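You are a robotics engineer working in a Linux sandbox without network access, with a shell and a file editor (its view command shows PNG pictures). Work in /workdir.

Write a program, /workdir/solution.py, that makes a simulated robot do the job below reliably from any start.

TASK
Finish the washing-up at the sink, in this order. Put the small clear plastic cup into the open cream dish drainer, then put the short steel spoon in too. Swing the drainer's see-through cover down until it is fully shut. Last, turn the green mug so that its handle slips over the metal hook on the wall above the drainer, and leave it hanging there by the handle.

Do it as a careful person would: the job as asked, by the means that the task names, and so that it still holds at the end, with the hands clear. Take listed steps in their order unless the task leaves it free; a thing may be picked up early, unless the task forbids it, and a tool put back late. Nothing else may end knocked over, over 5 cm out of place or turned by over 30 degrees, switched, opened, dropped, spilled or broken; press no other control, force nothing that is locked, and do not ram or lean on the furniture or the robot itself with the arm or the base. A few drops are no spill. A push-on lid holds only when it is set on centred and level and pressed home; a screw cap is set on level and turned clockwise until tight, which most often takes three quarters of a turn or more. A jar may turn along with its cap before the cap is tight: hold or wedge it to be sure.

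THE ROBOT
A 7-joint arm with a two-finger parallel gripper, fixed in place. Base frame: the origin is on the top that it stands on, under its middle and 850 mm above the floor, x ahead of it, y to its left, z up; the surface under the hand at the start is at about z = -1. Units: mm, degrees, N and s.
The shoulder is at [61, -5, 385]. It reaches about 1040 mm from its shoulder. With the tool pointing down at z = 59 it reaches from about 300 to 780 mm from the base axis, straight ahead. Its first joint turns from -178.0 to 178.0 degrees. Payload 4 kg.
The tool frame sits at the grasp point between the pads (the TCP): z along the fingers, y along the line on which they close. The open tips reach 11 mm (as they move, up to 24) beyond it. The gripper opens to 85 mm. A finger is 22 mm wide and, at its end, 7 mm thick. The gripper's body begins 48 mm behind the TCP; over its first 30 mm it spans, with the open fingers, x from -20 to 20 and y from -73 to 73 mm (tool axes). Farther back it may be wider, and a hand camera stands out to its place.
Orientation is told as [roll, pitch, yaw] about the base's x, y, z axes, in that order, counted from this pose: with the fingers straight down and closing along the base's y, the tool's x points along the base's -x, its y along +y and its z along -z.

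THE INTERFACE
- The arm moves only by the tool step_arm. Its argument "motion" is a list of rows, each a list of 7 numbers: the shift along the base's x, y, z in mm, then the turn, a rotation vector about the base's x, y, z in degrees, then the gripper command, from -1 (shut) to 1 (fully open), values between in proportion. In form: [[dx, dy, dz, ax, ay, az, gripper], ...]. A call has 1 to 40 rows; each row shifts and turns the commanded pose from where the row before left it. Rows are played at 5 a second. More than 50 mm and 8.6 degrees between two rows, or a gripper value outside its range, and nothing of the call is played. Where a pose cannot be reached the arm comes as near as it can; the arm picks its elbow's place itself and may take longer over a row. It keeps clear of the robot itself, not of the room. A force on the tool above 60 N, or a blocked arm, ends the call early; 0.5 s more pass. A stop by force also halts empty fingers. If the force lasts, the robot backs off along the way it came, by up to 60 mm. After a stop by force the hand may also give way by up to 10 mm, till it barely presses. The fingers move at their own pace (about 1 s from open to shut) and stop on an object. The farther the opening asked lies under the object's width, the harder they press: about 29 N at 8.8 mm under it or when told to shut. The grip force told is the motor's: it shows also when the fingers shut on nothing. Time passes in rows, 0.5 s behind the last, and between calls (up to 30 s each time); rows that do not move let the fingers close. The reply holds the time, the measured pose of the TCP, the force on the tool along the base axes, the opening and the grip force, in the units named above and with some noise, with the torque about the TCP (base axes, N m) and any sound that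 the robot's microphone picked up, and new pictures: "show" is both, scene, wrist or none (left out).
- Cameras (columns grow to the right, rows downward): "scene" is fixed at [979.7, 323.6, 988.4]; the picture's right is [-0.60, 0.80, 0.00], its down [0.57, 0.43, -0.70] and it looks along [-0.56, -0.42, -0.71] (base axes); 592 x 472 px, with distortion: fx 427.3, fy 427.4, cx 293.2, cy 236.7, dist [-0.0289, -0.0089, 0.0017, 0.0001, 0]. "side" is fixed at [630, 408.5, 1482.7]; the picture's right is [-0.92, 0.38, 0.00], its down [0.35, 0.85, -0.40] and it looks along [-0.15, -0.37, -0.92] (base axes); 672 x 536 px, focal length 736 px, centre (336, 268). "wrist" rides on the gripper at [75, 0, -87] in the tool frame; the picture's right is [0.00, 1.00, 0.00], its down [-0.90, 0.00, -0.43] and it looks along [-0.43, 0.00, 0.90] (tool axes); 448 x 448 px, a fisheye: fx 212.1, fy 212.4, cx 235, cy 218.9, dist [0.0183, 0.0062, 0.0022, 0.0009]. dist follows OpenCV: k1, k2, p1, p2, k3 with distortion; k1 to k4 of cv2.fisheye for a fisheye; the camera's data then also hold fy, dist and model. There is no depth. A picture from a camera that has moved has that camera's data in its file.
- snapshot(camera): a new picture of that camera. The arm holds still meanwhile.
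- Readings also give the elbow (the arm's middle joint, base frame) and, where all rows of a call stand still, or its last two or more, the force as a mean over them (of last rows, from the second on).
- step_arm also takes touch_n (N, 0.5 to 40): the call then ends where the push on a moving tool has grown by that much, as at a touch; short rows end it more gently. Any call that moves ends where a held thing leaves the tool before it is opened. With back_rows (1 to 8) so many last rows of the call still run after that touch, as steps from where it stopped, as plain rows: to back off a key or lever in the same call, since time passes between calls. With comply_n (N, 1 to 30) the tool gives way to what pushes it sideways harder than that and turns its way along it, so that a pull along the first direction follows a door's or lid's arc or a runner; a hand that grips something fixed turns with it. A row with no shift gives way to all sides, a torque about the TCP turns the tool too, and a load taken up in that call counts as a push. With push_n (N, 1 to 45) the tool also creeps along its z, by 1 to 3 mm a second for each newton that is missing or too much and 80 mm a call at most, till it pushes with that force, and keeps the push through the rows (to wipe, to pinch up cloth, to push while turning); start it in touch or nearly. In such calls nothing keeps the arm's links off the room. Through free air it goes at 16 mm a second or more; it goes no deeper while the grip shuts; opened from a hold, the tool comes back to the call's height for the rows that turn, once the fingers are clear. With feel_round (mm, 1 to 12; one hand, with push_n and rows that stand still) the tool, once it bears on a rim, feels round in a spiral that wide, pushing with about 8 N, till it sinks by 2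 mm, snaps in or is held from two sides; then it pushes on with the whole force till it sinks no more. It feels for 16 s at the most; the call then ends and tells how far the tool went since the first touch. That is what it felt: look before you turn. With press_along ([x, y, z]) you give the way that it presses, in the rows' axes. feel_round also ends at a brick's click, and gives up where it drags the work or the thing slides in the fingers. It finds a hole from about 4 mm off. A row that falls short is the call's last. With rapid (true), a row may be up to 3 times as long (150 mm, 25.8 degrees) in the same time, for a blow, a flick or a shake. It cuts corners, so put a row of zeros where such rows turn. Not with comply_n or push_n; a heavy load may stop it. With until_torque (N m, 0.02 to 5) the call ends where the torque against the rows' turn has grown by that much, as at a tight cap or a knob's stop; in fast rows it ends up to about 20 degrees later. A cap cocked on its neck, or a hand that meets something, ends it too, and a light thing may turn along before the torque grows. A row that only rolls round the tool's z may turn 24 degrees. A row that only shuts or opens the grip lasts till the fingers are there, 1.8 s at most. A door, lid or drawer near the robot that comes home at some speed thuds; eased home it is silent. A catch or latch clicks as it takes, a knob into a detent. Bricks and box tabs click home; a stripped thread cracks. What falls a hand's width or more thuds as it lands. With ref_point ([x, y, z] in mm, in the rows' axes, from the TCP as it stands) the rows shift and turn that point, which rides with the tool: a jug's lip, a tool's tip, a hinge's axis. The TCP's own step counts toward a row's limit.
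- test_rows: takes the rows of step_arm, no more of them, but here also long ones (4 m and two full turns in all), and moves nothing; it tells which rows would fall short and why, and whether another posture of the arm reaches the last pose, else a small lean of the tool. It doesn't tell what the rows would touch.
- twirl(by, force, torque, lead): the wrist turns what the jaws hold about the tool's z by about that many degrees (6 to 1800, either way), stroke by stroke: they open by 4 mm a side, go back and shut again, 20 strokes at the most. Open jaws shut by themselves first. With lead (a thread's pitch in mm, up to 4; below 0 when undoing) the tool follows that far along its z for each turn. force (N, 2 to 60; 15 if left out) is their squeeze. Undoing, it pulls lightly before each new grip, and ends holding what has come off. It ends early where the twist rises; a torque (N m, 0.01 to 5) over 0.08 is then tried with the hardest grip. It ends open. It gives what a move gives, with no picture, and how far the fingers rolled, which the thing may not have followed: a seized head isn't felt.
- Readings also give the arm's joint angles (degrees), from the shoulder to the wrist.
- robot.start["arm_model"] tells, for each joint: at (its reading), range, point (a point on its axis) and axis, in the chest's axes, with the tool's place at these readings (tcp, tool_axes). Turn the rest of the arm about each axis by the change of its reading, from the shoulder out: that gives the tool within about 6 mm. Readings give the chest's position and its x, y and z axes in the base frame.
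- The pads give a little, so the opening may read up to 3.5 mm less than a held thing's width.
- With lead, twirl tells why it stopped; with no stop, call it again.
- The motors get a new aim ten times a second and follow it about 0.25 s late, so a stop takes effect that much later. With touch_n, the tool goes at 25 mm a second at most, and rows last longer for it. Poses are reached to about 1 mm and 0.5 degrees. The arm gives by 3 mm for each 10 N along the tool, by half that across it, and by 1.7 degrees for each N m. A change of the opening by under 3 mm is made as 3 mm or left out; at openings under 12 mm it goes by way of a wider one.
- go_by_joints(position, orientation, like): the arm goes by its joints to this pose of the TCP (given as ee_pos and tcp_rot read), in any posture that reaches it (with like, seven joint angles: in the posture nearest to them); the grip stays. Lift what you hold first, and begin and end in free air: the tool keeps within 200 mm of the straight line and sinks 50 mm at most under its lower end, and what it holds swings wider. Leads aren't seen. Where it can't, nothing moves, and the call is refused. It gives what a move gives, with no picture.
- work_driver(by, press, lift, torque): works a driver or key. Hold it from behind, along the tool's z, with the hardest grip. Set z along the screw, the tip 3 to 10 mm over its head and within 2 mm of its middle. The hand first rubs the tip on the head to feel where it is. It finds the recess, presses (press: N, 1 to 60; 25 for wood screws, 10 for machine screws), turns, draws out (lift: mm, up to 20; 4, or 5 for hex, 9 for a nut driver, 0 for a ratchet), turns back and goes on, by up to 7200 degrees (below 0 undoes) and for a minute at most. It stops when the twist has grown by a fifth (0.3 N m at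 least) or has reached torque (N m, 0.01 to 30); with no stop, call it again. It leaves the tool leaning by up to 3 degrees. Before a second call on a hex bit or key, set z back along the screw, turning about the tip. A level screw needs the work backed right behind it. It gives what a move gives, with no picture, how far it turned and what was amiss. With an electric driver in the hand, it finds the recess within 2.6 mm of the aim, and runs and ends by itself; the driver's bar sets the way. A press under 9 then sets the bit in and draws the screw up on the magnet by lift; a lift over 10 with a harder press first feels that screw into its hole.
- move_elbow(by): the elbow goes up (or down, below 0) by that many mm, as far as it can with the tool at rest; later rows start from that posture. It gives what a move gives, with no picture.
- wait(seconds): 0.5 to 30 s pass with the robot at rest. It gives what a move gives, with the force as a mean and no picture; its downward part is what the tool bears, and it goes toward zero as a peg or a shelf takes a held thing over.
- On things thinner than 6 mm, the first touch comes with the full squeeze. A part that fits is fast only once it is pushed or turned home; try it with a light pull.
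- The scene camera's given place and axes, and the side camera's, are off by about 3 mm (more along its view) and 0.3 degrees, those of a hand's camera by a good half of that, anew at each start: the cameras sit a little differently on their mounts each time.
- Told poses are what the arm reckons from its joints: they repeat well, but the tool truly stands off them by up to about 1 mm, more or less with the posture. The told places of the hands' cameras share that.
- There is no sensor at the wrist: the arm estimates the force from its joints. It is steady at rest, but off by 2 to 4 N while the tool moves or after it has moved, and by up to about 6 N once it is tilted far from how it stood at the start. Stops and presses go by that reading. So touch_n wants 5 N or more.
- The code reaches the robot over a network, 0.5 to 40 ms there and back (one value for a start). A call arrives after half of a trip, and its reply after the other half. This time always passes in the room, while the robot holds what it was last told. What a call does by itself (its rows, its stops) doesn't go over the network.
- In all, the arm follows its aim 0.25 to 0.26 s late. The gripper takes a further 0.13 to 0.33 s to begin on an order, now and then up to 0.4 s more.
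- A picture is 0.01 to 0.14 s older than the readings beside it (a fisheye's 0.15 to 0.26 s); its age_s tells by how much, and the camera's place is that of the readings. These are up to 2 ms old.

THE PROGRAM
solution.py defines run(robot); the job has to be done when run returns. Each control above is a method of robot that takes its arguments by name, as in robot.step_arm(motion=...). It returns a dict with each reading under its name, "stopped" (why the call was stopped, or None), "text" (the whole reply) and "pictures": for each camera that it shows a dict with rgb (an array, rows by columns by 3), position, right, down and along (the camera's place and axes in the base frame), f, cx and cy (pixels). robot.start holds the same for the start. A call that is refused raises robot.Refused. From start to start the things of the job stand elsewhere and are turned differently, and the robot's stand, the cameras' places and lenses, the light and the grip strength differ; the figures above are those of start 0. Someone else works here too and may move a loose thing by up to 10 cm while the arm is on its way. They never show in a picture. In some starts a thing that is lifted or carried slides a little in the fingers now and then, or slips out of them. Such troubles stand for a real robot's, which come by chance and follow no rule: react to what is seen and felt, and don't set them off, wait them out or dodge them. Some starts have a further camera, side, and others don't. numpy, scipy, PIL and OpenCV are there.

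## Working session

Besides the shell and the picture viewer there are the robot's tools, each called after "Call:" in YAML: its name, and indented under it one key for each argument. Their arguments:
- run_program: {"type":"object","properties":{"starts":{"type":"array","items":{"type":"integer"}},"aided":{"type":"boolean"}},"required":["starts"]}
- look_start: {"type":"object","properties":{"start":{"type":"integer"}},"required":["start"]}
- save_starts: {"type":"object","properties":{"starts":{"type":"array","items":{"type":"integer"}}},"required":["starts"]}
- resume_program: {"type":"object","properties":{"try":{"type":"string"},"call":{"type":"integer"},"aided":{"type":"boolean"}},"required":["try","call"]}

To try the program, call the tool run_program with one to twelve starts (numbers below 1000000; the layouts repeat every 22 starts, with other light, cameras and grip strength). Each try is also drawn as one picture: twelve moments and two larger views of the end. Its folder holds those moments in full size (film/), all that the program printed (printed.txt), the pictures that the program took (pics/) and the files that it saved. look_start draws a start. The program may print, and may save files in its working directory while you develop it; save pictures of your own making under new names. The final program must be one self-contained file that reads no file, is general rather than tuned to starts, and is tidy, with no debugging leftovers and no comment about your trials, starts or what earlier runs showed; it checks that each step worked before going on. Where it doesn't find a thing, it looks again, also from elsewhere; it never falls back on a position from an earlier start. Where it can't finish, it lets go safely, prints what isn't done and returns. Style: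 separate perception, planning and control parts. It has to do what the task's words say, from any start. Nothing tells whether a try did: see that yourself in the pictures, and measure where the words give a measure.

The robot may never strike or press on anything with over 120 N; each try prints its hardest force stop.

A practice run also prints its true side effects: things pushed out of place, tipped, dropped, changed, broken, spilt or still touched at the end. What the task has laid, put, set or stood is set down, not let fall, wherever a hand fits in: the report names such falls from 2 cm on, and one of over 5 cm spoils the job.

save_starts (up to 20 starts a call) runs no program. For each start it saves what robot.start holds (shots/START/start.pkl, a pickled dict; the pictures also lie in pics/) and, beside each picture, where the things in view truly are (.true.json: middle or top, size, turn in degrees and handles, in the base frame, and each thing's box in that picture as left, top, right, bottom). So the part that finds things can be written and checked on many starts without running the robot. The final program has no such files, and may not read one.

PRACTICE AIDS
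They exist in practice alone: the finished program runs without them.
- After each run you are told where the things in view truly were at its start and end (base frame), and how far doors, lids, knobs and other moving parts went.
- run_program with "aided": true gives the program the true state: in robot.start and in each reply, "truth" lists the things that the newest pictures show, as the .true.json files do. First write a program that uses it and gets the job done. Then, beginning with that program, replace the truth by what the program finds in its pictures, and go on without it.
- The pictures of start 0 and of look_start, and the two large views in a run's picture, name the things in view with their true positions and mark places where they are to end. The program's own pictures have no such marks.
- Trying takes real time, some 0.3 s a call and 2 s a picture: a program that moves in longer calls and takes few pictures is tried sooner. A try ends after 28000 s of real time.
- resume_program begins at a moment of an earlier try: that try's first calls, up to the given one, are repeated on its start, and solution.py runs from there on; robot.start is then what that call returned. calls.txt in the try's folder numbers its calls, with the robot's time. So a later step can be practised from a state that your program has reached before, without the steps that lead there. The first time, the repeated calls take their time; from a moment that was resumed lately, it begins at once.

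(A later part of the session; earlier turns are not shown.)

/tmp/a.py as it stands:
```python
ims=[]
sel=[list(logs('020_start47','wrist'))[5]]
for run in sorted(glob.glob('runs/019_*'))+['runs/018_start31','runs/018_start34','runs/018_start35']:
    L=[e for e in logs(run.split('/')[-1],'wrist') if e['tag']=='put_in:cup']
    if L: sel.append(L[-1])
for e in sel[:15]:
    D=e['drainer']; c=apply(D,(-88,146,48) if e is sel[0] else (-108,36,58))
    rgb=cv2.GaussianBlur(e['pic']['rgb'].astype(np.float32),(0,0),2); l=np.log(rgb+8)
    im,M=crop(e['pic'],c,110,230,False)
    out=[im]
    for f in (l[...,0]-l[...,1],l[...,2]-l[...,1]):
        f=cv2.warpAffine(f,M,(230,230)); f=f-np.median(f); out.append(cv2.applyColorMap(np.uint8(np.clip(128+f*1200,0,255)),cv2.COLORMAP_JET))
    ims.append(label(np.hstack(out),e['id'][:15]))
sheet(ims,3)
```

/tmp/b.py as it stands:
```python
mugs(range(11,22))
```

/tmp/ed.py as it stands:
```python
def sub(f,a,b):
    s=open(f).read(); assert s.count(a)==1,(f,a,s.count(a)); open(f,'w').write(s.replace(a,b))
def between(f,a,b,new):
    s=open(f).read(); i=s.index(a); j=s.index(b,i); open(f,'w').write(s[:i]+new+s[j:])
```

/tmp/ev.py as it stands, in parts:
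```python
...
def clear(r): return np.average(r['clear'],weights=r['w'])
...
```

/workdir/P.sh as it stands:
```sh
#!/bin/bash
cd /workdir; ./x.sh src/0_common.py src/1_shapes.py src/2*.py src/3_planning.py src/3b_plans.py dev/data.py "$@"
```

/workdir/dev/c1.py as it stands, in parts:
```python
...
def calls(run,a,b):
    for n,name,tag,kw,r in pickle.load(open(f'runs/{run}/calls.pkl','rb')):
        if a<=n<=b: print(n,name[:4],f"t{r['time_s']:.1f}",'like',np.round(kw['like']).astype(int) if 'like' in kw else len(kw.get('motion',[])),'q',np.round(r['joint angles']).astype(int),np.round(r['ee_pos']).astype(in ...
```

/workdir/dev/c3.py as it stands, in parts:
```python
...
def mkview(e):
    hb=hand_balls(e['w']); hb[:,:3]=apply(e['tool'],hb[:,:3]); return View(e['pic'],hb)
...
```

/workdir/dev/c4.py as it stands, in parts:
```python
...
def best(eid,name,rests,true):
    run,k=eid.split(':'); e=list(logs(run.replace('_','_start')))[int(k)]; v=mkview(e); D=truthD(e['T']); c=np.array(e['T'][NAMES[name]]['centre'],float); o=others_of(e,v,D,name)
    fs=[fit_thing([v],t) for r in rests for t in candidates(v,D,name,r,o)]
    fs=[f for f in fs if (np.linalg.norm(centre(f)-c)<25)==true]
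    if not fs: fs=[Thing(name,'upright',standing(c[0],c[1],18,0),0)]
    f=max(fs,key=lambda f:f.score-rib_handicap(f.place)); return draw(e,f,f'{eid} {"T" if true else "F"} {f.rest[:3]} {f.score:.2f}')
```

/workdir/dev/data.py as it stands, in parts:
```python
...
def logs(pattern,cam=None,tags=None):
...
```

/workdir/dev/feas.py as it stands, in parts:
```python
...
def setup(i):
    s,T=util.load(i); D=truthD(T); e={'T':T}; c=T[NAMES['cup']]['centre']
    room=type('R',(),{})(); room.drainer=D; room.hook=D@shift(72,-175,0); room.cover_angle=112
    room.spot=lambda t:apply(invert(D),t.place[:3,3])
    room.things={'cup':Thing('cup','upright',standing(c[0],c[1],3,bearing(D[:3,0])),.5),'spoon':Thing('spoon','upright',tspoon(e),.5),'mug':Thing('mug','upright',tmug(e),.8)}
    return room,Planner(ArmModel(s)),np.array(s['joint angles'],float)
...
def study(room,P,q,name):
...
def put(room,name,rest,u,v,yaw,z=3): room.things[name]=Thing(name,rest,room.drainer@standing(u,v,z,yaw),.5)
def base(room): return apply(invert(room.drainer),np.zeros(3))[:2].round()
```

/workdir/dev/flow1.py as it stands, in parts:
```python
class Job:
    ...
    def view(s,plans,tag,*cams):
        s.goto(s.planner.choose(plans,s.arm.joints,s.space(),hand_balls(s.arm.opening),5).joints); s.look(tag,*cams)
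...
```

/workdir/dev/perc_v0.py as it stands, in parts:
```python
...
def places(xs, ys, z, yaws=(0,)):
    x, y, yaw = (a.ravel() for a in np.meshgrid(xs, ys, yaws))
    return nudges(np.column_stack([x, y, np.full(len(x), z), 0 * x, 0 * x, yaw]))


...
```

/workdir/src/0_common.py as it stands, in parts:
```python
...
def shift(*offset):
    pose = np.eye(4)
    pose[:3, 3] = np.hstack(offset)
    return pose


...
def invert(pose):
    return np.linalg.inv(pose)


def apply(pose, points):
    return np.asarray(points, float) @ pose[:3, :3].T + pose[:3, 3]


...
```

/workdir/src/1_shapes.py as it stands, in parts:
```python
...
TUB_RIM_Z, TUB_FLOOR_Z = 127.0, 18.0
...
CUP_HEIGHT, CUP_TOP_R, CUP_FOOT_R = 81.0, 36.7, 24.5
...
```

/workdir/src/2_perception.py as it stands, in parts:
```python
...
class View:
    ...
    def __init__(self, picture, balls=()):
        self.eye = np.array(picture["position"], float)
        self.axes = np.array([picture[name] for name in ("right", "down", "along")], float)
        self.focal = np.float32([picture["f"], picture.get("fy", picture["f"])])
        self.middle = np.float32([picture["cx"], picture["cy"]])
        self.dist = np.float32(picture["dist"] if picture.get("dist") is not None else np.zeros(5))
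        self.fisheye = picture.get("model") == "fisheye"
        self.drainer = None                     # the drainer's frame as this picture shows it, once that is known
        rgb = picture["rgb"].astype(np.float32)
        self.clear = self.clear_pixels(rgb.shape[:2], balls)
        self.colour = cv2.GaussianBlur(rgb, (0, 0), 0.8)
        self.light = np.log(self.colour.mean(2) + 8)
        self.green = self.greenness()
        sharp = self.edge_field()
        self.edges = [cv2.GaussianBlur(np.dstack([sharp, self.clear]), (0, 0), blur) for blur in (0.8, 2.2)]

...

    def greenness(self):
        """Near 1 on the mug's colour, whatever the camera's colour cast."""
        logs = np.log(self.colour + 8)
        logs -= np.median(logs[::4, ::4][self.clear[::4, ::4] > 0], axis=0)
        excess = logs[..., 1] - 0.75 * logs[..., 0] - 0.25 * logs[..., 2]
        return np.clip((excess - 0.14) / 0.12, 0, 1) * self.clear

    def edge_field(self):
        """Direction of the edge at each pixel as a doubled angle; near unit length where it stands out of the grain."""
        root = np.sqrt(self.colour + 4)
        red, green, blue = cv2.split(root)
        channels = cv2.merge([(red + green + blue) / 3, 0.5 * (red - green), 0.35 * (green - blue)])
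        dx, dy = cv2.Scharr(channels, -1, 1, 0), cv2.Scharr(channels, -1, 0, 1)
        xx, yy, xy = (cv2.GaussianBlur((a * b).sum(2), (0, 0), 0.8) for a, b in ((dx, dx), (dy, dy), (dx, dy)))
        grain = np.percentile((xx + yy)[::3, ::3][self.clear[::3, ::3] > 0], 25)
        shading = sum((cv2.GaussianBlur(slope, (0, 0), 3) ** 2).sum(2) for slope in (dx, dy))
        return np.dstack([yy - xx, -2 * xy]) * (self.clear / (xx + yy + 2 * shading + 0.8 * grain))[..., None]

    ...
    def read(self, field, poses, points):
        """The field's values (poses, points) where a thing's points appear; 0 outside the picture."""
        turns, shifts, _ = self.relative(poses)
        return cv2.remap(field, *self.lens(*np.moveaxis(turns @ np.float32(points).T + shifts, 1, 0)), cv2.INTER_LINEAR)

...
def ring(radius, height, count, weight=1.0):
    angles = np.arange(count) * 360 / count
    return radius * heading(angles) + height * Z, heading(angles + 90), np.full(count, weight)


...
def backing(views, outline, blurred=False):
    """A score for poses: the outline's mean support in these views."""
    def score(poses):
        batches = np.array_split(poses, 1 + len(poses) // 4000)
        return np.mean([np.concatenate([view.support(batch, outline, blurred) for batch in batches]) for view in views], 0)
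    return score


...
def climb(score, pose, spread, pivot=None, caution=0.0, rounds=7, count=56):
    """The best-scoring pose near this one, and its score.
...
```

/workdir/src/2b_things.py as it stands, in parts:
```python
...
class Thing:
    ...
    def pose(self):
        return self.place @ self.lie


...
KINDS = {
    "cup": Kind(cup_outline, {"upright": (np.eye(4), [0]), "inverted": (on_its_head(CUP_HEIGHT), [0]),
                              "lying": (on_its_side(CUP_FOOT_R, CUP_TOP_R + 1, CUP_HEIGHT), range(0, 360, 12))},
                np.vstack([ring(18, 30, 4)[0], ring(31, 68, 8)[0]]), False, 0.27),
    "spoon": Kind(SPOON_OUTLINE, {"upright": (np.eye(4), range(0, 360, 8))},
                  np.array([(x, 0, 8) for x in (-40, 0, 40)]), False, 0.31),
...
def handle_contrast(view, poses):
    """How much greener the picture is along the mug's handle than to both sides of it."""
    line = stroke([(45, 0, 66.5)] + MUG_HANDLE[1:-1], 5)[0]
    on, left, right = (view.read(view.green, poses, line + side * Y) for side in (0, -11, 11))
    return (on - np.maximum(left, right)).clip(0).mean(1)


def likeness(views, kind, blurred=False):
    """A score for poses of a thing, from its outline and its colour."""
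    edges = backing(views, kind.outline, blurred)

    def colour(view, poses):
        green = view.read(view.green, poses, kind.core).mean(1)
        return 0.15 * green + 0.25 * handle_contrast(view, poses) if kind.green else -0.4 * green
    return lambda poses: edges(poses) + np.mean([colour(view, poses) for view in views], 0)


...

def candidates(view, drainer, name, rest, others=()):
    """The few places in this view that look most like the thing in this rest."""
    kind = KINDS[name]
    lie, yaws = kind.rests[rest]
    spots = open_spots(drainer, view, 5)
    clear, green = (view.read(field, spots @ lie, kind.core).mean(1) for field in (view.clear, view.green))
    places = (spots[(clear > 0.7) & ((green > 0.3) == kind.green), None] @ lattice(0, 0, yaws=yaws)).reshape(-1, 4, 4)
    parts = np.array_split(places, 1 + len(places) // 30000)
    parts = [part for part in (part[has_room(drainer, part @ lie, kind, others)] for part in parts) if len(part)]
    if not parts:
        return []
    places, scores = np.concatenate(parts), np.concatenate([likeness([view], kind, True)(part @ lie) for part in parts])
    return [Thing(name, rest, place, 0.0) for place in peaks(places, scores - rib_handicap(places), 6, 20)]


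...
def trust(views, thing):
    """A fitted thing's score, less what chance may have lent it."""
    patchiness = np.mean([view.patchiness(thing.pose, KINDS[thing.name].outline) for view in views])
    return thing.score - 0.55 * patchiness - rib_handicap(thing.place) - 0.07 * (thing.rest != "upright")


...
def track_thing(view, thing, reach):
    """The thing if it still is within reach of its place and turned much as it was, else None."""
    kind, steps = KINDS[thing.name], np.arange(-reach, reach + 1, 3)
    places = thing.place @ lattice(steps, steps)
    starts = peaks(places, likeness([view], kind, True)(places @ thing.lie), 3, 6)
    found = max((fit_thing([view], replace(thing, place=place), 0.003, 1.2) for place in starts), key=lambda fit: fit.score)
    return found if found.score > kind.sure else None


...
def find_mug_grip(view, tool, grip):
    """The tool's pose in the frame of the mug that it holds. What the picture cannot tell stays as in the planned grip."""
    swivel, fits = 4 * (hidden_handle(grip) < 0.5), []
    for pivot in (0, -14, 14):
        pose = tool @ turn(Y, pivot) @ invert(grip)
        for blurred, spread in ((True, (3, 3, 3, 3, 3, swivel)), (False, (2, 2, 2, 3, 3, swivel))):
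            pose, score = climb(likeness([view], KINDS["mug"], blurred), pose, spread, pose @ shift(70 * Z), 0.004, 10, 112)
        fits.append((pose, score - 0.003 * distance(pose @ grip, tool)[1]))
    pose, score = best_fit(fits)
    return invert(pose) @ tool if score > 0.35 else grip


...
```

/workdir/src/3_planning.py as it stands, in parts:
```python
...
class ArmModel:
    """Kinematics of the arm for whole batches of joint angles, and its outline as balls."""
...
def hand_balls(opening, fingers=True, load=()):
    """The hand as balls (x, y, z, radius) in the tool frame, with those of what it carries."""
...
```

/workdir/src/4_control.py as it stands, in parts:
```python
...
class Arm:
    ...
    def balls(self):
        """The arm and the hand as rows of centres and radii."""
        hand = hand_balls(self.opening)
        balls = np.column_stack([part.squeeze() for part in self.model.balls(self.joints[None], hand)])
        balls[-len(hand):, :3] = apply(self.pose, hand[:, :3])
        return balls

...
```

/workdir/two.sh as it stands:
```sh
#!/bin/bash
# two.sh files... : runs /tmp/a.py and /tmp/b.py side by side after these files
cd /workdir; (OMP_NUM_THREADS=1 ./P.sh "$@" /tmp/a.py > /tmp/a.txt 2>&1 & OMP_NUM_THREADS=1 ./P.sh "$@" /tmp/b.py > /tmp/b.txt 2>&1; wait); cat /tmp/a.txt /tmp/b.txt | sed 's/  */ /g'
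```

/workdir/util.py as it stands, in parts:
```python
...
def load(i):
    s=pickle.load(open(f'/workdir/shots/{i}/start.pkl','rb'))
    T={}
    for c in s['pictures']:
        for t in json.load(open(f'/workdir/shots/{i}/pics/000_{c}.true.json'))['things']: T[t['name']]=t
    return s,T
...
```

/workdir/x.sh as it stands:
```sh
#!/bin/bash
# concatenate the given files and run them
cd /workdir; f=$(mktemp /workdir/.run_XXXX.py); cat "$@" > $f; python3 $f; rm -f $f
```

View /workdir/view/a.png

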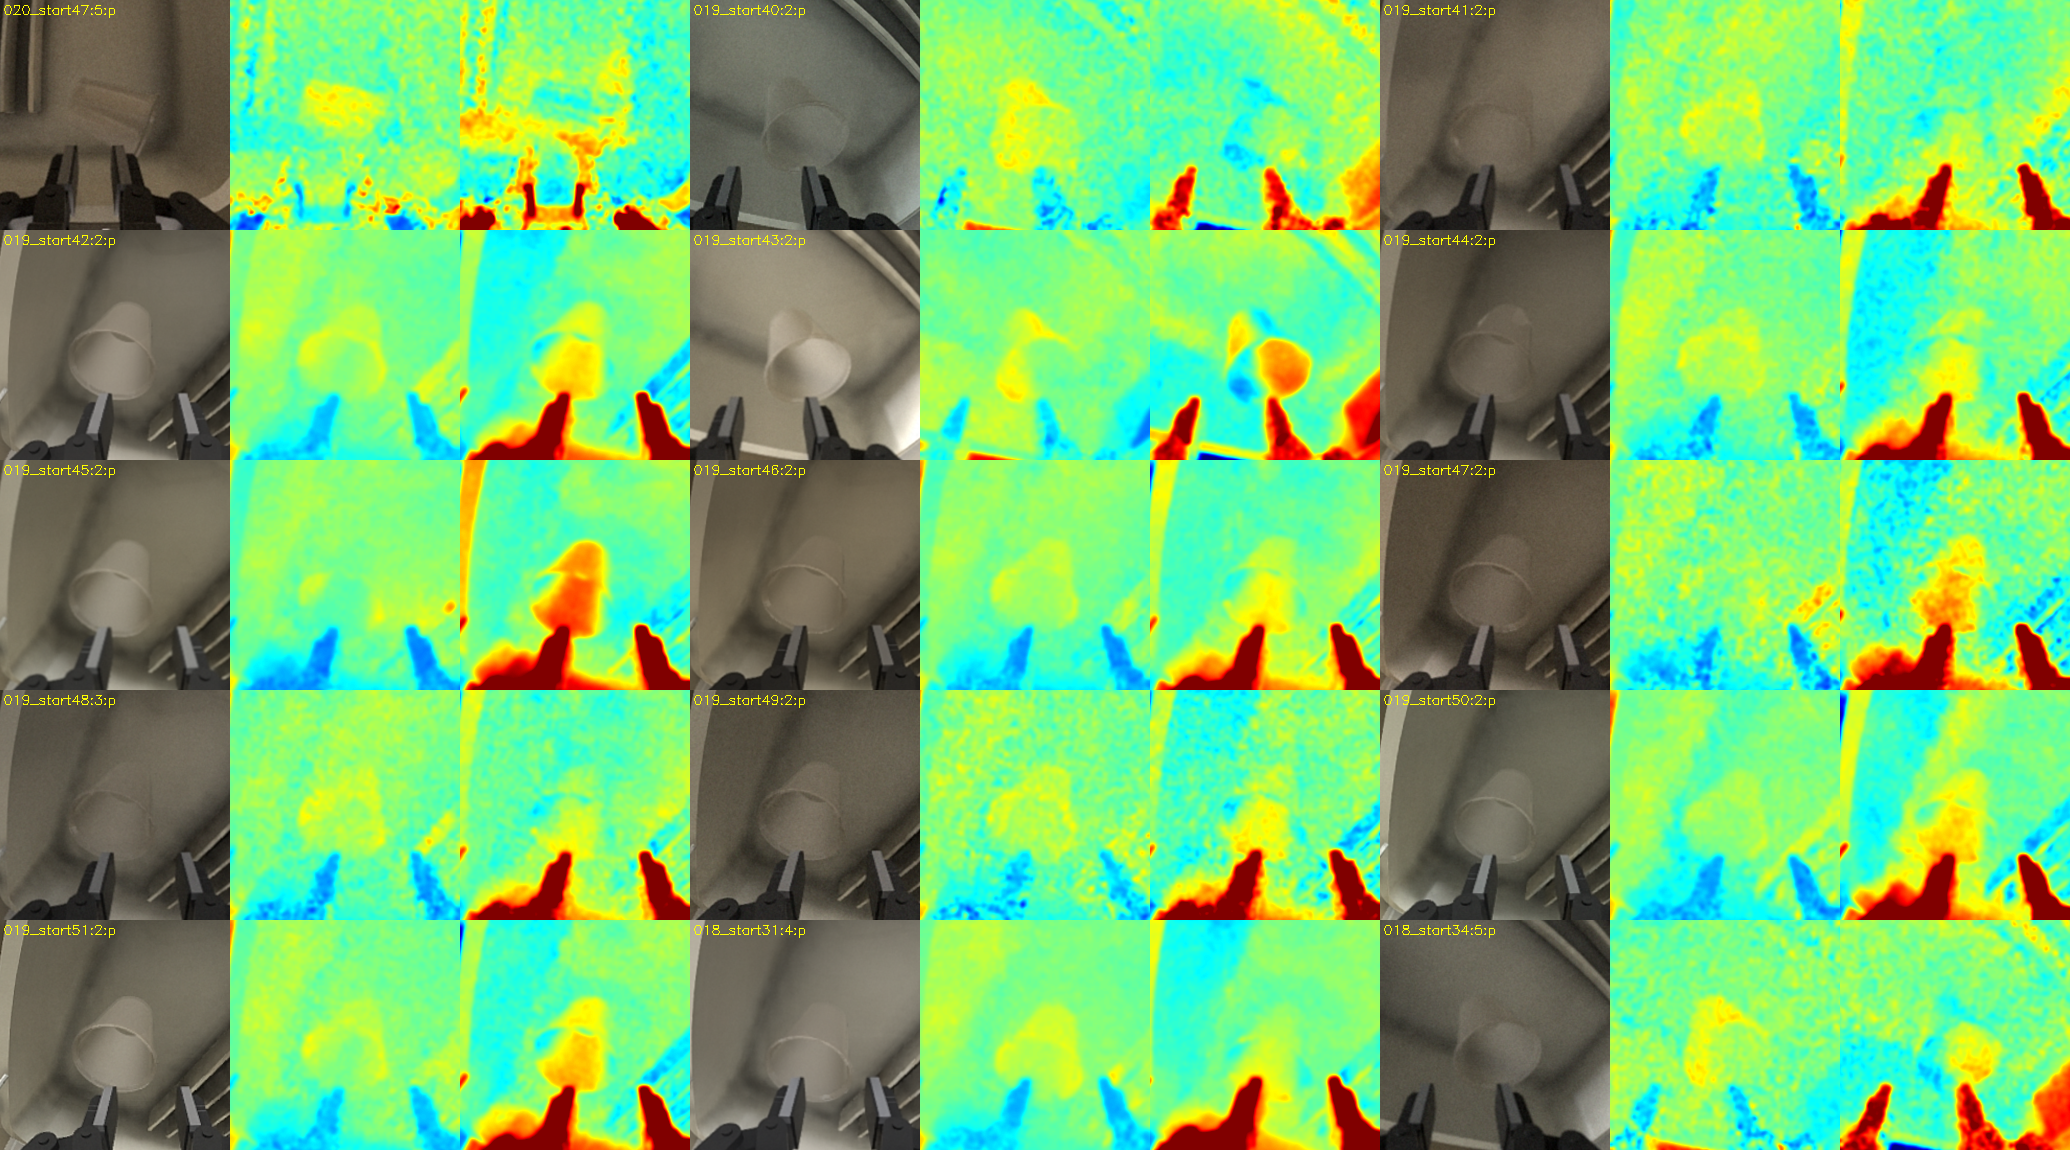

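```bash
cd /workdir && sed -i 's/for f in (l\[...,0\]-l\[...,1\],l\[...,2\]-l\[...,1\]):/for f in (0.75*l[...,0]+0.25*l[...,2]-l[...,1],0.62*l[...,0]+0.38*l[...,2]-l[...,1]):/; s/128+f\*1200/110+f*3000/; s/(0,0),2); l=np.log(rgb+8)/(0,0),2.5); l=np.log(rgb+2)/' /tmp/a.py && ./P.sh /tmp/a.py
```

```text
(no output)
```

View /workdir/view/a.png

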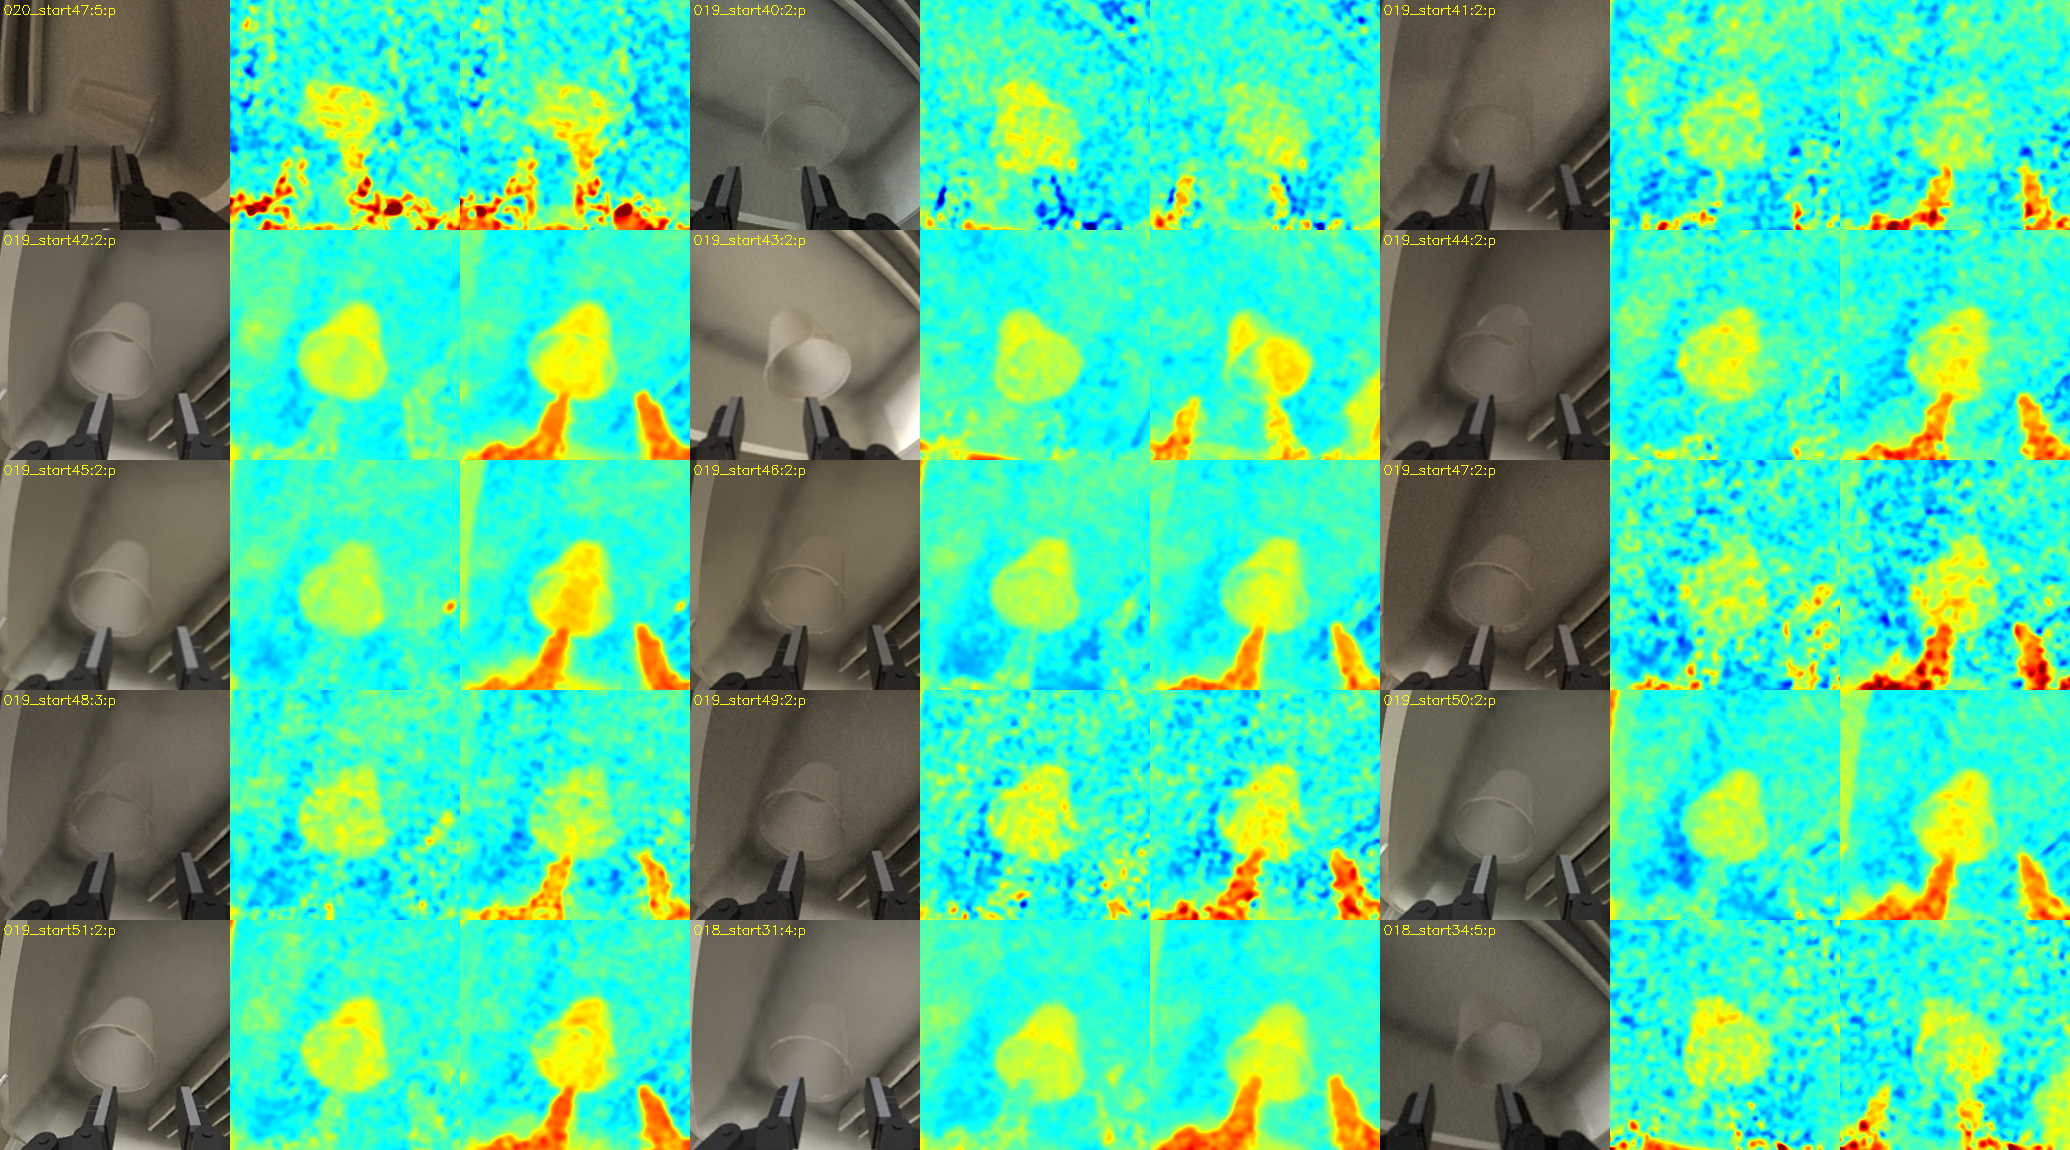

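```bash
cd /workdir && cp -r src /tmp/src_before_tint && python3 - <<'E'
import sys; sys.path.insert(0,'/tmp')
from ed import *
f='src/2_perception.py'
sub(f,'''        self.green = self.greenness()
''','''        self.green = np.clip((self.green_excess(self.colour + 8) - 0.14) / 0.12, 0, 1) * self.clear
        self.pink = np.dstack([self.green_excess(cv2.GaussianBlur(rgb, (0, 0), 1.8) + 2) / -0.018, self.clear])
''')
between(f,'    def greenness(self):','    def edge_field','''    def green_excess(self, colour):
        """How much greener than the picture as a whole each pixel is, whatever the warmth of the light on it."""
        excess = np.log(colour) @ np.float32([-0.75, 1, -0.25])
        return excess - np.median(excess[::4, ::4][self.clear[::4, ::4] > 0])

''')
f='src/2b_things.py'
between(f,'def likeness(','def candidates(','''def cup_tint(view, poses):
    """How much pinker the picture is within the cup's outline than round it, as the cup tints the cream tub."""
    middle = CUP_HEIGHT / 2 * Z
    wall = np.vstack([ring(CUP_TOP_R, CUP_HEIGHT, 20)[0], ring(31, 41, 12)[0], ring(CUP_FOOT_R, 0, 12)[0]]) - middle
    within, round_it = (view.read(view.pink, poses, middle + scale * wall) for scale in (0.8, 1.25))
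    seen = within[..., 1] * round_it[..., 1]
    return (seen * np.clip(within[..., 0] - round_it[..., 0], -1.3, 1.3)).sum(1) / np.maximum(seen.sum(1), 0.7 * len(wall))


def likeness(views, name, rest, blurred=False):
    """A score for places of a thing in this rest, from its outline and its colour."""
    kind = KINDS[name]
    edges, lie = backing(views, kind.outline, blurred), kind.rests[rest][0]

    def colour(view, places):
        poses = places @ lie
        green = view.read(view.green, poses, kind.core).mean(1)
        if kind.green:
            return 0.15 * green + 0.25 * handle_contrast(view, poses)
        on_tub_floor = np.abs(places[:, 2, 3] - TUB_FLOOR_Z) < 6
        return 0.5 * (on_tub_floor * cup_tint(view, poses) if name == "cup" else 0) - 0.4 * green
    return lambda places: edges(places @ lie) + np.mean([colour(view, places) for view in views], 0)


def fit_thing(views, thing, caution=0.0, swivel=3.0):
    """The thing at the nearby place that fits the views best."""
    spread = (3, 3, 0, 0, 0, swivel * (len(KINDS[thing.name].rests[thing.rest][1]) > 1))
    place, score = climb(likeness(views, thing.name, thing.rest), thing.place, spread, caution=caution)
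    return replace(thing, place=place, score=score)


''')
sub(f,'''np.concatenate([likeness([view], kind, True)(part @ lie) for part in parts])''','''np.concatenate([likeness([view], name, rest, True)(part) for part in parts])''')
sub(f,'''    kind, steps = KINDS[thing.name], np.arange(-reach, reach + 1, 3)
''','''    steps = np.arange(-reach, reach + 1, 3)
''')
sub(f,'''likeness([view], kind, True)(places @ thing.lie), 3, 6)''','''likeness([view], thing.name, thing.rest, True)(places), 3, 6)''')
sub(f,'''found.score > kind.sure else None''','''found.score > KINDS[thing.name].sure else None''')
sub(f,'''            pose, score = climb(likeness([view], KINDS["mug"], blurred), pose, spread, pose @ shift(70 * Z), 0.004, 10, 112)
''','''            pose, score = climb(likeness([view], "mug", "upright", blurred), pose, spread, pose @ shift(70 * Z), 0.004, 10, 112)
''')
E
cat dev/c6.py | head -40; grep -l "lying\|inverted" runs/*/debug.txt; grep -h "cup lying\|cup inverted\|track_thing lying" runs/01[89]*/debug.txt runs/02*/debug.txt | head -20
```

```text
def survey2(name,pattern):
    """replays find on single views and consecutive pairs"""
    T=[];F=[];prev=None
    for e in logs(pattern,'wrist'):
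        if 'locate.look_from' not in e['tag'] or NAMES[name] not in e['T'] or ('hang' in e['tag'])!=(name=='mug'): prev=None; continue
        v=mkview(e); D=truthD(e['T']); c=np.array(e['T'][NAMES[name]]['centre'],float); o=others_of(e,v,D,name)
        t=find_thing([v],D,name,['upright'],0,o); eid=e['id'].split(':put')[0].replace('start','')
        if t: (T if np.linalg.norm(centre(t)-c)<12 else F).append((round(t.score,2),eid,int(np.linalg.norm((c-v.eye)[:2]))))
    print(name,'T',' '.join('%.2f'%x[0] for x in sorted(T))); print('  F',[(float(a),b,c) for a,b,c in sorted(F)[::-1][:5]])
runs/018_start30/debug.txt
     find_thing cup lying 0.39 [-58.4  27.7  18. ] yaw -128 (2.7s)
     track_thing lying 0.50 [-58.8  30.3  18. ] yaw -128 (0.0s)
     track_thing lying 0.49 [-89.5  40.3  18. ] yaw -127 (0.0s)
```

```bash
cd /workdir && cat > /tmp/m.py <<'E'
def tubsurvey(pats):
  for pat in pats:
    for e in logs(pat,'wrist'):
        if not e['tag'].endswith('look_from') or 'hang' in e['tag'] or 'cover' in e['tag']: continue
        D=e['drainer']; v=mkview(e); eye=apply(invert(D),v.eye)
        if not(-230<eye[0]<60 and eye[1]<300): continue
        out=[]
        for rest in ('upright','lying','inverted'):
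            fs=[fit_thing([v],t) for t in candidates(v,D,'cup',rest) if abs(t.place[2,3]-18)<3]
            if fs:
                t=max(fs,key=lambda t:trust([v],t)); out.append('%s %.2f(%.2f) %d,%d'%(rest[0],trust([v],t),cup_tint(v,t.pose[None])[0],*apply(invert(D),t.place[:3,3])[:2]))
        print(e['id'].replace('start','').split(':put')[0].split(':rev')[0],*out,flush=True)
E
echo "tubsurvey(['020_start47'])" > /tmp/a.py; echo "tubsurvey(['018_*','020_start43','020_start51'])" > /tmp/b.py; time ./two.sh /tmp/m.py
```

```text
020_47:2 u 0.25(0.57) -85,141 l 0.38(0.79) -81,145 i 0.10(0.46) -92,150
020_47:3 u 0.27(0.51) -82,143 l 0.44(0.71) -86,149 i 0.27(0.66) -92,155
020_47:4 u 0.31(0.61) -78,139 l 0.36(0.59) -72,157 i 0.23(0.66) -77,152
020_47:5 u 0.29(0.47) -81,138 l 0.44(0.60) -88,144 i 0.32(0.68) -90,146
020_47:14 u 0.27(0.49) -87,117 l 0.41(0.85) -81,147 i 0.14(0.52) -103,144
020_47:15 u 0.24(0.43) -81,150 l 0.47(0.74) -89,146 i 0.23(0.50) -97,150
020_47:16 u 0.27(0.53) -78,138 l 0.39(0.82) -87,145 i 0.15(0.53) -78,153
020_47:17 u 0.28(0.44) -82,137 l 0.43(0.69) -86,149 i 0.25(0.62) -87,143
020_47:28 u 0.31(0.60) -77,138 l 0.28(0.55) -87,144 i 0.14(0.45) -81,152
020_47:29 u 0.23(0.51) -76,141 l 0.36(0.63) -90,146 i 0.09(0.54) -71,145
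020_47:30 u 0.25(0.41) -95,159 l 0.46(0.71) -91,148 i 0.22(0.53) -95,150
020_47:31 u 0.26(0.55) -82,138 l 0.37(0.73) -85,145 i 0.12(0.51) -70,147
020_47:32 u 0.27(0.47) -76,139 l 0.43(0.62) -88,150 i 0.22(0.56) -74,142
020_47:35 u 0.27(0.52) -80,140 l 0.34(0.59) -86,154 i 0.12(0.48) -96,159
020_47:36 u 0.24(0.50) -89,138 l 0.41(0.70) -89,146 i 0.09(0.40) -107,142
020_47:37 u 0.24(0.46) -84,150 l 0.41(0.67) -90,145 i 0.25(0.45) -97,152
020_47:38 u 0.30(0.56) -73,143 l 0.31(0.52) -88,146 i 0.18(0.48) -79,154
020_47:39 u 0.24(0.36) -85,132 l 0.48(0.69) -89,145 i 0.28(0.68) -70,140
020_47:41 i 0.01(0.19) -47,129
020_47:50 u 0.26(0.54) -76,147 l 0.34(0.69) -95,150 i 0.12(0.48) -81,156
020_47:51 u 0.21(0.43) -77,142 l 0.36(0.67) -88,148 i 0.11(0.42) -84,153
020_47:52 u 0.33(0.54) -85,141 l 0.41(0.69) -91,149 i 0.29(0.68) -100,150
020_47:53 u 0.27(0.51) -79,139 l 0.42(0.72) -88,147 i 0.11(0.47) -81,155
020_47:54 u 0.25(0.48) -75,146 l 0.47(0.69) -88,148 i 0.31(0.58) -95,151
020_47:56 u 0.16(0.15) -120,54 l 0.18(0.28) -124,104 i 0.03(0.15) -41,129
020_47:65 u 0.28(0.51) -83,143 l 0.38(0.61) -86,148 i 0.14(0.46) -81,157
020_47:66 u 0.24(0.46) -85,137 l 0.34(0.65) -88,144 i 0.08(0.44) -63,154
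020_47:67 u 0.22(0.47) -82,144 l 0.45(0.70) -89,149 i 0.29(0.64) -95,149
020_47:68 u 0.31(0.60) -81,139 l 0.42(0.78) -88,147 i 0.09(0.39) -77,153
020_47:69 u 0.25(0.41) -75,153 l 0.48(0.62) -88,146 i 0.26(0.59) -89,146
020_47:71 u 0.28(0.44) -108,160 l 0.48(0.54) -92,145 i 0.19(0.48) -99,147
020_47:80 u 0.21(0.37) -90,122 l 0.47(0.81) -88,147 i 0.12(0.46) -67,145
020_47:81 u 0.25(0.49) -74,140 l 0.35(0.67) -89,149 i 0.11(0.38) -89,128
020_47:82 u 0.30(0.46) -85,142 l 0.52(0.78) -91,147 i 0.34(0.73) -97,152
020_47:83 u 0.27(0.50) -82,139 l 0.35(0.62) -90,148 i 0.16(0.48) -77,137
020_47:84 u 0.26(0.43) -82,143 l 0.48(0.65) -88,152 i 0.27(0.58) -72,143
020_47:87 u 0.25(0.51) -80,143 l 0.35(0.66) -87,146 i 0.13(0.41) -88,124
020_47:88 u 0.20(0.46) -88,135 l 0.33(0.60) -89,148 i 0.11(0.39) -78,135
020_47:89 u 0.27(0.45) -90,144 l 0.34(0.57) -89,152 i 0.24(0.58) -94,151
020_47:90 u 0.23(0.46) -82,125 l 0.36(0.60) -90,148 i 0.13(0.42) -87,131
020_47:91 u 0.26(0.36) -84,139 l 0.46(0.69) -91,150 i 0.29(0.69) -79,144
020_47:93 u 0.28(0.42) -110,166 l 0.44(0.47) -94,146 i 0.23(0.53) -99,148
020_47:102 u 0.26(0.43) -76,147 l 0.35(0.66) -91,147 i 0.13(0.42) -70,151
020_47:103 u 0.27(0.53) -85,139 l 0.40(0.76) -93,147 i 0.17(0.60) -77,149
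020_47:104 u 0.23(0.43) -85,146 l 0.49(0.73) -91,151 i 0.20(0.45) -97,154
020_47:105 u 0.32(0.60) -79,140 l 0.37(0.74) -92,149 i 0.16(0.46) -81,137
020_47:106 u 0.31(0.55) -87,137 l 0.61(0.84) -91,145 i 0.34(0.61) -98,152
020_47:109 u 0.25(0.51) -82,134 l 0.34(0.60) -90,148 i 0.15(0.47) -83,134
020_47:110 u 0.22(0.53) -81,143 l 0.41(0.72) -91,149 i 0.10(0.49) -77,144
020_47:111 u 0.29(0.38) -87,143 l 0.49(0.62) -91,148 i 0.22(0.54) -106,157
020_47:112 u 0.26(0.51) -78,140 l 0.41(0.62) -80,161 i 0.14(0.49) -75,151
020_47:113 u 0.29(0.51) -80,142 l 0.43(0.55) -88,153 i 0.25(0.67) -75,141
018_30:6 u 0.36(0.42) -53,31 l 0.68(0.68) -55,24 i 0.22(0.40) -53,17
018_30:7 u 0.28(0.43) -59,43 l 0.56(0.56) -57,27 i 0.13(0.22) -61,2
018_30:13 u 0.17(0.14) -49,88 l 0.18(0.35) -59,44 i 0.19(0.43) -84,41
018_31:2 u 0.48(0.15) -83,121 l 0.21(0.35) -79,127 i 0.23(0.14) -80,107
018_31:7 u 0.04(-0.03) -37,95 l 0.09(-0.01) -37,83 i 0.08(0.08) -50,55
018_31:13 u 0.58(0.17) -91,30 l 0.21(0.32) -86,20 i 0.17(0.18) -83,17
018_31:14 u 0.65(0.44) -92,29 l 0.27(0.45) -103,3 i 0.11(0.17) -86,-25
018_31:17 u 0.49(0.45) -95,31 l 0.24(0.43) -79,-9 i 0.10(0.12) -68,-24
018_31:19 u 0.64(0.53) -96,33 l 0.34(0.45) -103,26 i 0.15(0.38) -107,27
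018_31:25 u 0.57(0.17) -90,32 l 0.20(0.30) -110,12 i 0.16(0.16) -80,22
018_31:26 u 0.66(0.42) -92,30 l 0.29(0.44) -110,-2 i 0.11(0.15) -86,-26
018_31:29 u 0.38(0.38) -94,31 l 0.20(0.29) -97,55 i 0.11(0.23) -88,17
018_32:2 u 0.47(0.17) -47,119 l 0.21(0.35) -31,110 i 0.12(0.22) -32,115
018_33:2 u 0.45(0.15) -70,132 l 0.21(0.24) -84,144 i 0.17(0.12) -66,120
018_33:7 u 0.49(0.32) -102,39 l 0.22(0.33) -114,12 i 0.08(0.20) -104,8
018_33:8 u 0.45(0.24) -103,39 l 0.24(0.38) -125,11 i 0.12(0.14) -109,-12
018_34:2 u 0.28(0.12) -74,68 l 0.22(0.43) -85,57 i 0.10(0.20) -65,56
018_34:3 u 0.43(0.26) -79,69 l 0.25(0.57) -72,29 i 0.09(0.23) -49,22
018_34:8 u 0.09(0.11) -41,77 l 0.04(0.14) -45,66
018_34:14 u 0.39(0.21) -116,31 l 0.19(0.48) -118,25 i 0.16(0.28) -114,16
018_34:15 u 0.53(0.41) -116,34 l 0.23(0.50) -114,20 i 0.13(0.15) -123,-25
018_34:18 l 0.15(0.38) -16,107 i 0.02(0.21) -127,82
018_34:20 u 0.11(0.12) -36,58 l 0.22(0.38) -46,14 i 0.10(0.06) -41,51
018_34:26 u 0.26(0.25) -105,37 l 0.15(0.37) -122,43 i 0.09(0.26) -114,20
018_34:27 u 0.49(0.34) -111,41 l 0.24(0.53) -127,16 i 0.12(0.20) -119,-17
018_34:30 u 0.14(0.26) -12,125 l 0.18(0.49) -11,112 i 0.03(0.21) -40,108
018_36:7 u 0.16(0.34) -99,53 l 0.17(0.19) -88,46 i 0.11(0.40) -101,21
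018_37:2 u 0.35(0.18) -57,152 l 0.22(0.37) -48,140 i 0.15(0.24) -53,138
018_37:10 u 0.58(0.36) -102,39 l 0.26(0.42) -112,1 i 0.13(0.29) -99,26
018_37:11 u 0.58(0.55) -106,40 l 0.30(0.58) -109,1 i 0.12(0.39) -105,35
020_43:6 u 0.49(0.11) -112,38 l 0.19(0.22) -118,48 i 0.14(0.18) -122,50
020_51:6 u 0.60(0.19) -100,42 l 0.19(0.35) -100,18 i 0.17(0.27) -92,28
real	1m47.172s
user	2m37.568s
sys	0m15.844s
```

```bash
cd /workdir && ls runs/020_start47 runs/019_start43 | head -40; tail -5 runs/020_start47/printed.txt; tail -3 runs/020_start47/calls.txt | cut -c1-200; cat > /tmp/a.py <<'E'
for i in (3,0,2,7,4):
    room,P,q=setup(i)
    for u,v,y in ((-89,147,159),(-120,140,90),(-130,60,90),(-50,60,90),(-60,150,0),(-125,100,45)):
        put(room,'cup','lying',u,v,y,18); print(i,base(room),u,v,y,study(room,P,q,'cup')[:110],flush=True)
E
./P.sh dev/feas.py /tmp/a.py | sed 's/  */ /g'
```

```text
runs/019_start43:
calls.pkl
calls.txt
debug.txt
film
film.png
log.pkl
pics
printed.txt
solution.py

runs/020_start47:
calls.pkl
calls.txt
debug.txt
film
film.png
log.pkl
pics
printed.txt
solution.py
Mishap: the arm stopped in row 18: the force on the tool changed by as much as was asked; the commanded pose n
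Mishap: the arm refused a move
Mishap: the arm refused a move
Stopped, as the arm refused a move. Not done: putting the spoon into the drainer, making sure that both are in
end t 1076.5 drainer [ 481.4 -218.3    0. ] 0.3
514 1073.9 s go_by_joints
515 1075.7 s go_by_joints
516 1076.5 s step_arm
3 [-478. 218.] -89 147 159 BAD plans 800 pickclear 64 (best 2) allclear 49 seqclear 204 both 16 2s
3 [-478. 218.] -120 140 90 BAD plans 800 pickclear 0 (best -1) allclear 0 seqclear 218 both 0 0s
3 [-478. 218.] -130 60 90 BAD plans 800 pickclear 0 (best -10) allclear 0 seqclear 218 both 0 1s
3 [-478. 218.] -50 60 90 BAD plans 800 pickclear 0 (best -1) allclear 0 seqclear 218 both 0 1s
3 [-478. 218.] -60 150 0 BAD plans 800 pickclear 0 (best -3) allclear 0 seqclear 218 both 0 0s
3 [-478. 218.] -125 100 45 BAD plans 800 pickclear 0 (best -7) allclear 0 seqclear 218 both 0 0s
0 [-478. 168.] -89 147 159 BAD plans 800 pickclear 64 (best 2) allclear 49 seqclear 204 both 16 2s
0 [-478. 168.] -120 140 90 BAD plans 800 pickclear 0 (best -1) allclear 0 seqclear 218 both 0 0s
0 [-478. 168.] -130 60 90 BAD plans 800 pickclear 0 (best -10) allclear 0 seqclear 218 both 0 0s
0 [-478. 168.] -50 60 90 BAD plans 800 pickclear 0 (best -1) allclear 0 seqclear 218 both 0 0s
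0 [-478. 168.] -60 150 0 BAD plans 800 pickclear 0 (best -3) allclear 0 seqclear 218 both 0 0s
0 [-478. 168.] -125 100 45 BAD plans 800 pickclear 0 (best -7) allclear 0 seqclear 218 both 0 0s
2 [-428. 268.] -89 147 159 BAD plans 800 pickclear 64 (best 2) allclear 49 seqclear 204 both 16 2s
2 [-428. 268.] -120 140 90 BAD plans 800 pickclear 0 (best -1) allclear 0 seqclear 218 both 0 0s
2 [-428. 268.] -130 60 90 BAD plans 800 pickclear 0 (best -10) allclear 0 seqclear 218 both 0 0s
2 [-428. 268.] -50 60 90 BAD plans 800 pickclear 0 (best -1) allclear 0 seqclear 218 both 0 0s
2 [-428. 268.] -60 150 0 BAD plans 800 pickclear 0 (best -3) allclear 0 seqclear 218 both 0 0s
2 [-428. 268.] -125 100 45 BAD plans 800 pickclear 0 (best -7) allclear 0 seqclear 218 both 0 0s
7 [-478. 269.] -89 147 159 BAD plans 800 pickclear 64 (best 2) allclear 49 seqclear 204 both 16 2s
7 [-478. 269.] -120 140 90 BAD plans 800 pickclear 0 (best -1) allclear 0 seqclear 218 both 0 0s
7 [-478. 269.] -130 60 90 BAD plans 800 pickclear 0 (best -10) allclear 0 seqclear 218 both 0 0s
7 [-478. 269.] -50 60 90 BAD plans 800 pickclear 0 (best -1) allclear 0 seqclear 218 both 0 0s
7 [-478. 269.] -60 150 0 BAD plans 800 pickclear 0 (best -3) allclear 0 seqclear 218 both 0 0s
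7 [-478. 269.] -125 100 45 BAD plans 800 pickclear 0 (best -7) allclear 0 seqclear 218 both 0 0s
4 [-428. 218.] -89 147 159 BAD plans 800 pickclear 64 (best 2) allclear 49 seqclear 204 both 16 2s
4 [-428. 218.] -120 140 90 BAD plans 800 pickclear 0 (best -1) allclear 0 seqclear 218 both 0 0s
4 [-428. 218.] -130 60 90 BAD plans 800 pickclear 0 (best -10) allclear 0 seqclear 218 both 0 0s
4 [-428. 218.] -50 60 90 BAD plans 800 pickclear 0 (best -1) allclear 0 seqclear 218 both 0 0s
4 [-428. 218.] -60 150 0 BAD plans 800 pickclear 0 (best -3) allclear 0 seqclear 218 both 0 0s
4 [-428. 218.] -125 100 45 BAD plans 800 pickclear 0 (best -7) allclear 0 seqclear 218 both 0 0s
```

```bash
cd /workdir && grep -h REFUSED runs/0[12]*/debug.txt | sed 's/it found no way there; nothing moved//; s/go_by_joints REFUSED//' | sed 's/  */ /g' | awk '{k=$3$4$5$6; if(k!=p) print; p=k}' | cut -c1-170 | head -30; cat > /tmp/a.py <<'E'
import collections
S=collections.defaultdict(list)
for f in sorted(glob.glob('runs/019*/calls.pkl')):
    for n,name,tag,kw,r in pickle.load(open(f,'rb')):
        S[tag.split('.')[0]].append((r['joint angles'][3],np.hypot(r['ee_pos'][0]-61,r['ee_pos'][1])))
for k,v in S.items(): v=np.array(v); print(k,len(v),'j4',np.percentile(v[:,0],[50,90,99,100]),'r',np.percentile(v[:,1],[0,1,10]))
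print(ArmModel(util.load(0)[0]).high)
E
./P.sh /tmp/a.py
```

```text
# 39 [70.6, 38.2, 66.8, 142.7, 148.8, -31.0, 64.7] [268.1, -1.7, 175.1] [ 76. 36. 90. 140. 165. -59. 23.] [174. -24. 250.]
# 398 [60.3, 7.0, 132.4, 141.7, -13.7, 46.4, 127.4] [173.8, -147.5, 264.3] [ 66. 10. 132. 124. 6. 95. 145.] [ 83. -72. 402.]
# 403 [59.3, 9.4, 129.4, 132.7, -4.7, 71.1, 137.6] [135.1, -103.7, 317.3] [ 66. 10. 132. 124. 6. 95. 145.] [ 83. -72. 402.]
# 501 [78.3, 4.8, 148.4, 141.4, -10.2, 45.4, 122.6] [173.4, -147.4, 264.6] [ 82. 11. 142. 134. -14. 82. 141.] [175. -11. 342.]
# 506 [76.5, 8.5, 142.3, 137.7, -13.0, 63.9, 133.0] [179.5, -79.3, 296.5] [ 82. 11. 142. 134. -14. 82. 141.] [175. -11. 342.]
# 534 [83.5, 37.2, 99.7, 139.4, -34.6, 75.4, -41.1] [181.6, 99.1, 252.8] [ 89. 11. 104. 136. -14. 93. -2.] [ 88. 87. 368.]
# 539 [86.4, 23.7, 101.6, 137.7, -24.5, 83.9, -21.8] [133.1, 107.0, 309.3] [ 89. 11. 104. 136. -14. 93. -2.] [ 88. 87. 368.]
# 437 [62.2, 34.0, 96.8, 121.6, 82.1, -92.5, 5.8] [536.0, 204.5, 473.5] [ 72. 39. 72. 123. 2. -80. -12.] [627. 268. 652.]
put_in:cup 239 j4 [ 65.9 132.5 134.3 134.3] r [280.7 280.9 324.3]
put_in:spoon 241 j4 [ 98.6 120.3 135.5 135.9] r [297.6 297.8 317.4]
shut_cover 264 j4 [ 91.4 109.1 119.9 134.8] r [226.9 285.8 355.8]
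hang_mug 571 j4 [ 93.3 125.5 132.7 135.4] r [186.5 213.9 453.8]
free_hand 13 j4 [ 86.9 127.2 132.2 132.7] r [186.5 188.5 261.7]
[175. 126. 175. 145. 175. 117. 175.]
```

```bash
cd /workdir && cat > /tmp/a.py <<'E'
M=ArmModel(util.load(3)[0]); hand=hand_balls(30)
def own(q):
    c,r=M.balls(np.array(q,float),hand); c=np.concatenate([np.broadcast_to(M.points[1],(len(c),1,3)),c],1); r=np.r_[65,r]; h=len(hand)
    return (np.linalg.norm(c[:,-h:,None]-c[:,None,:6],axis=-1)-r[-h:,None]-r[:6]).min((1,2))
print('refused',own([[76,36,90,140,165,-59,23],[66,10,132,124,6,95,145],[82,11,142,134,-14,82,141],[89,11,104,136,-14,93,-2]]))
print('from',own([[70.6, 38.2, 66.8, 142.7, 148.8, -31.0, 64.7],[59.3, 9.4, 129.4, 132.7, -4.7, 71.1, 137.6],[76.5, 8.5, 142.3, 137.7, -13.0, 63.9, 133.0],[86.4, 23.7, 101.6, 137.7, -24.5, 83.9, -21.8]]))
Q=[r['joint angles'] for f in sorted(glob.glob('runs/019*/calls.pkl')) for n,name,tag,kw,r in pickle.load(open(f,'rb'))]
print(np.sort(own(Q))[:40:2])
E
./P.sh /tmp/a.py
```

```text
refused [  1.2 -13.7   2.2 -17.2]
from [86.8 26.3 24.8 15.3]
[ 79.6  79.6  87.9  88.8 100.3 126.6 130.  133.  140.9 143.6 163.5 165.2 165.6 166.3 166.9 167.7 168.3 172.9 175.9 178.3]
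```

```bash
cd /workdir && sed -i 's/c\[:,None,:6\]/c[:,None,:1]/; s/r\[:6\])/r[:1])/' /tmp/a.py && ./P.sh /tmp/a.py
```

```text
refused [  1.2 -13.7   2.2 -17.2]
from [86.8 26.3 24.8 15.3]
[ 79.6  79.6  88.8  89.3 112.1 126.6 130.  148.6 165.8 169.2 169.9 171.2 171.4 171.9 178.3 179.3 179.5 180.3 180.8 182.9]
```

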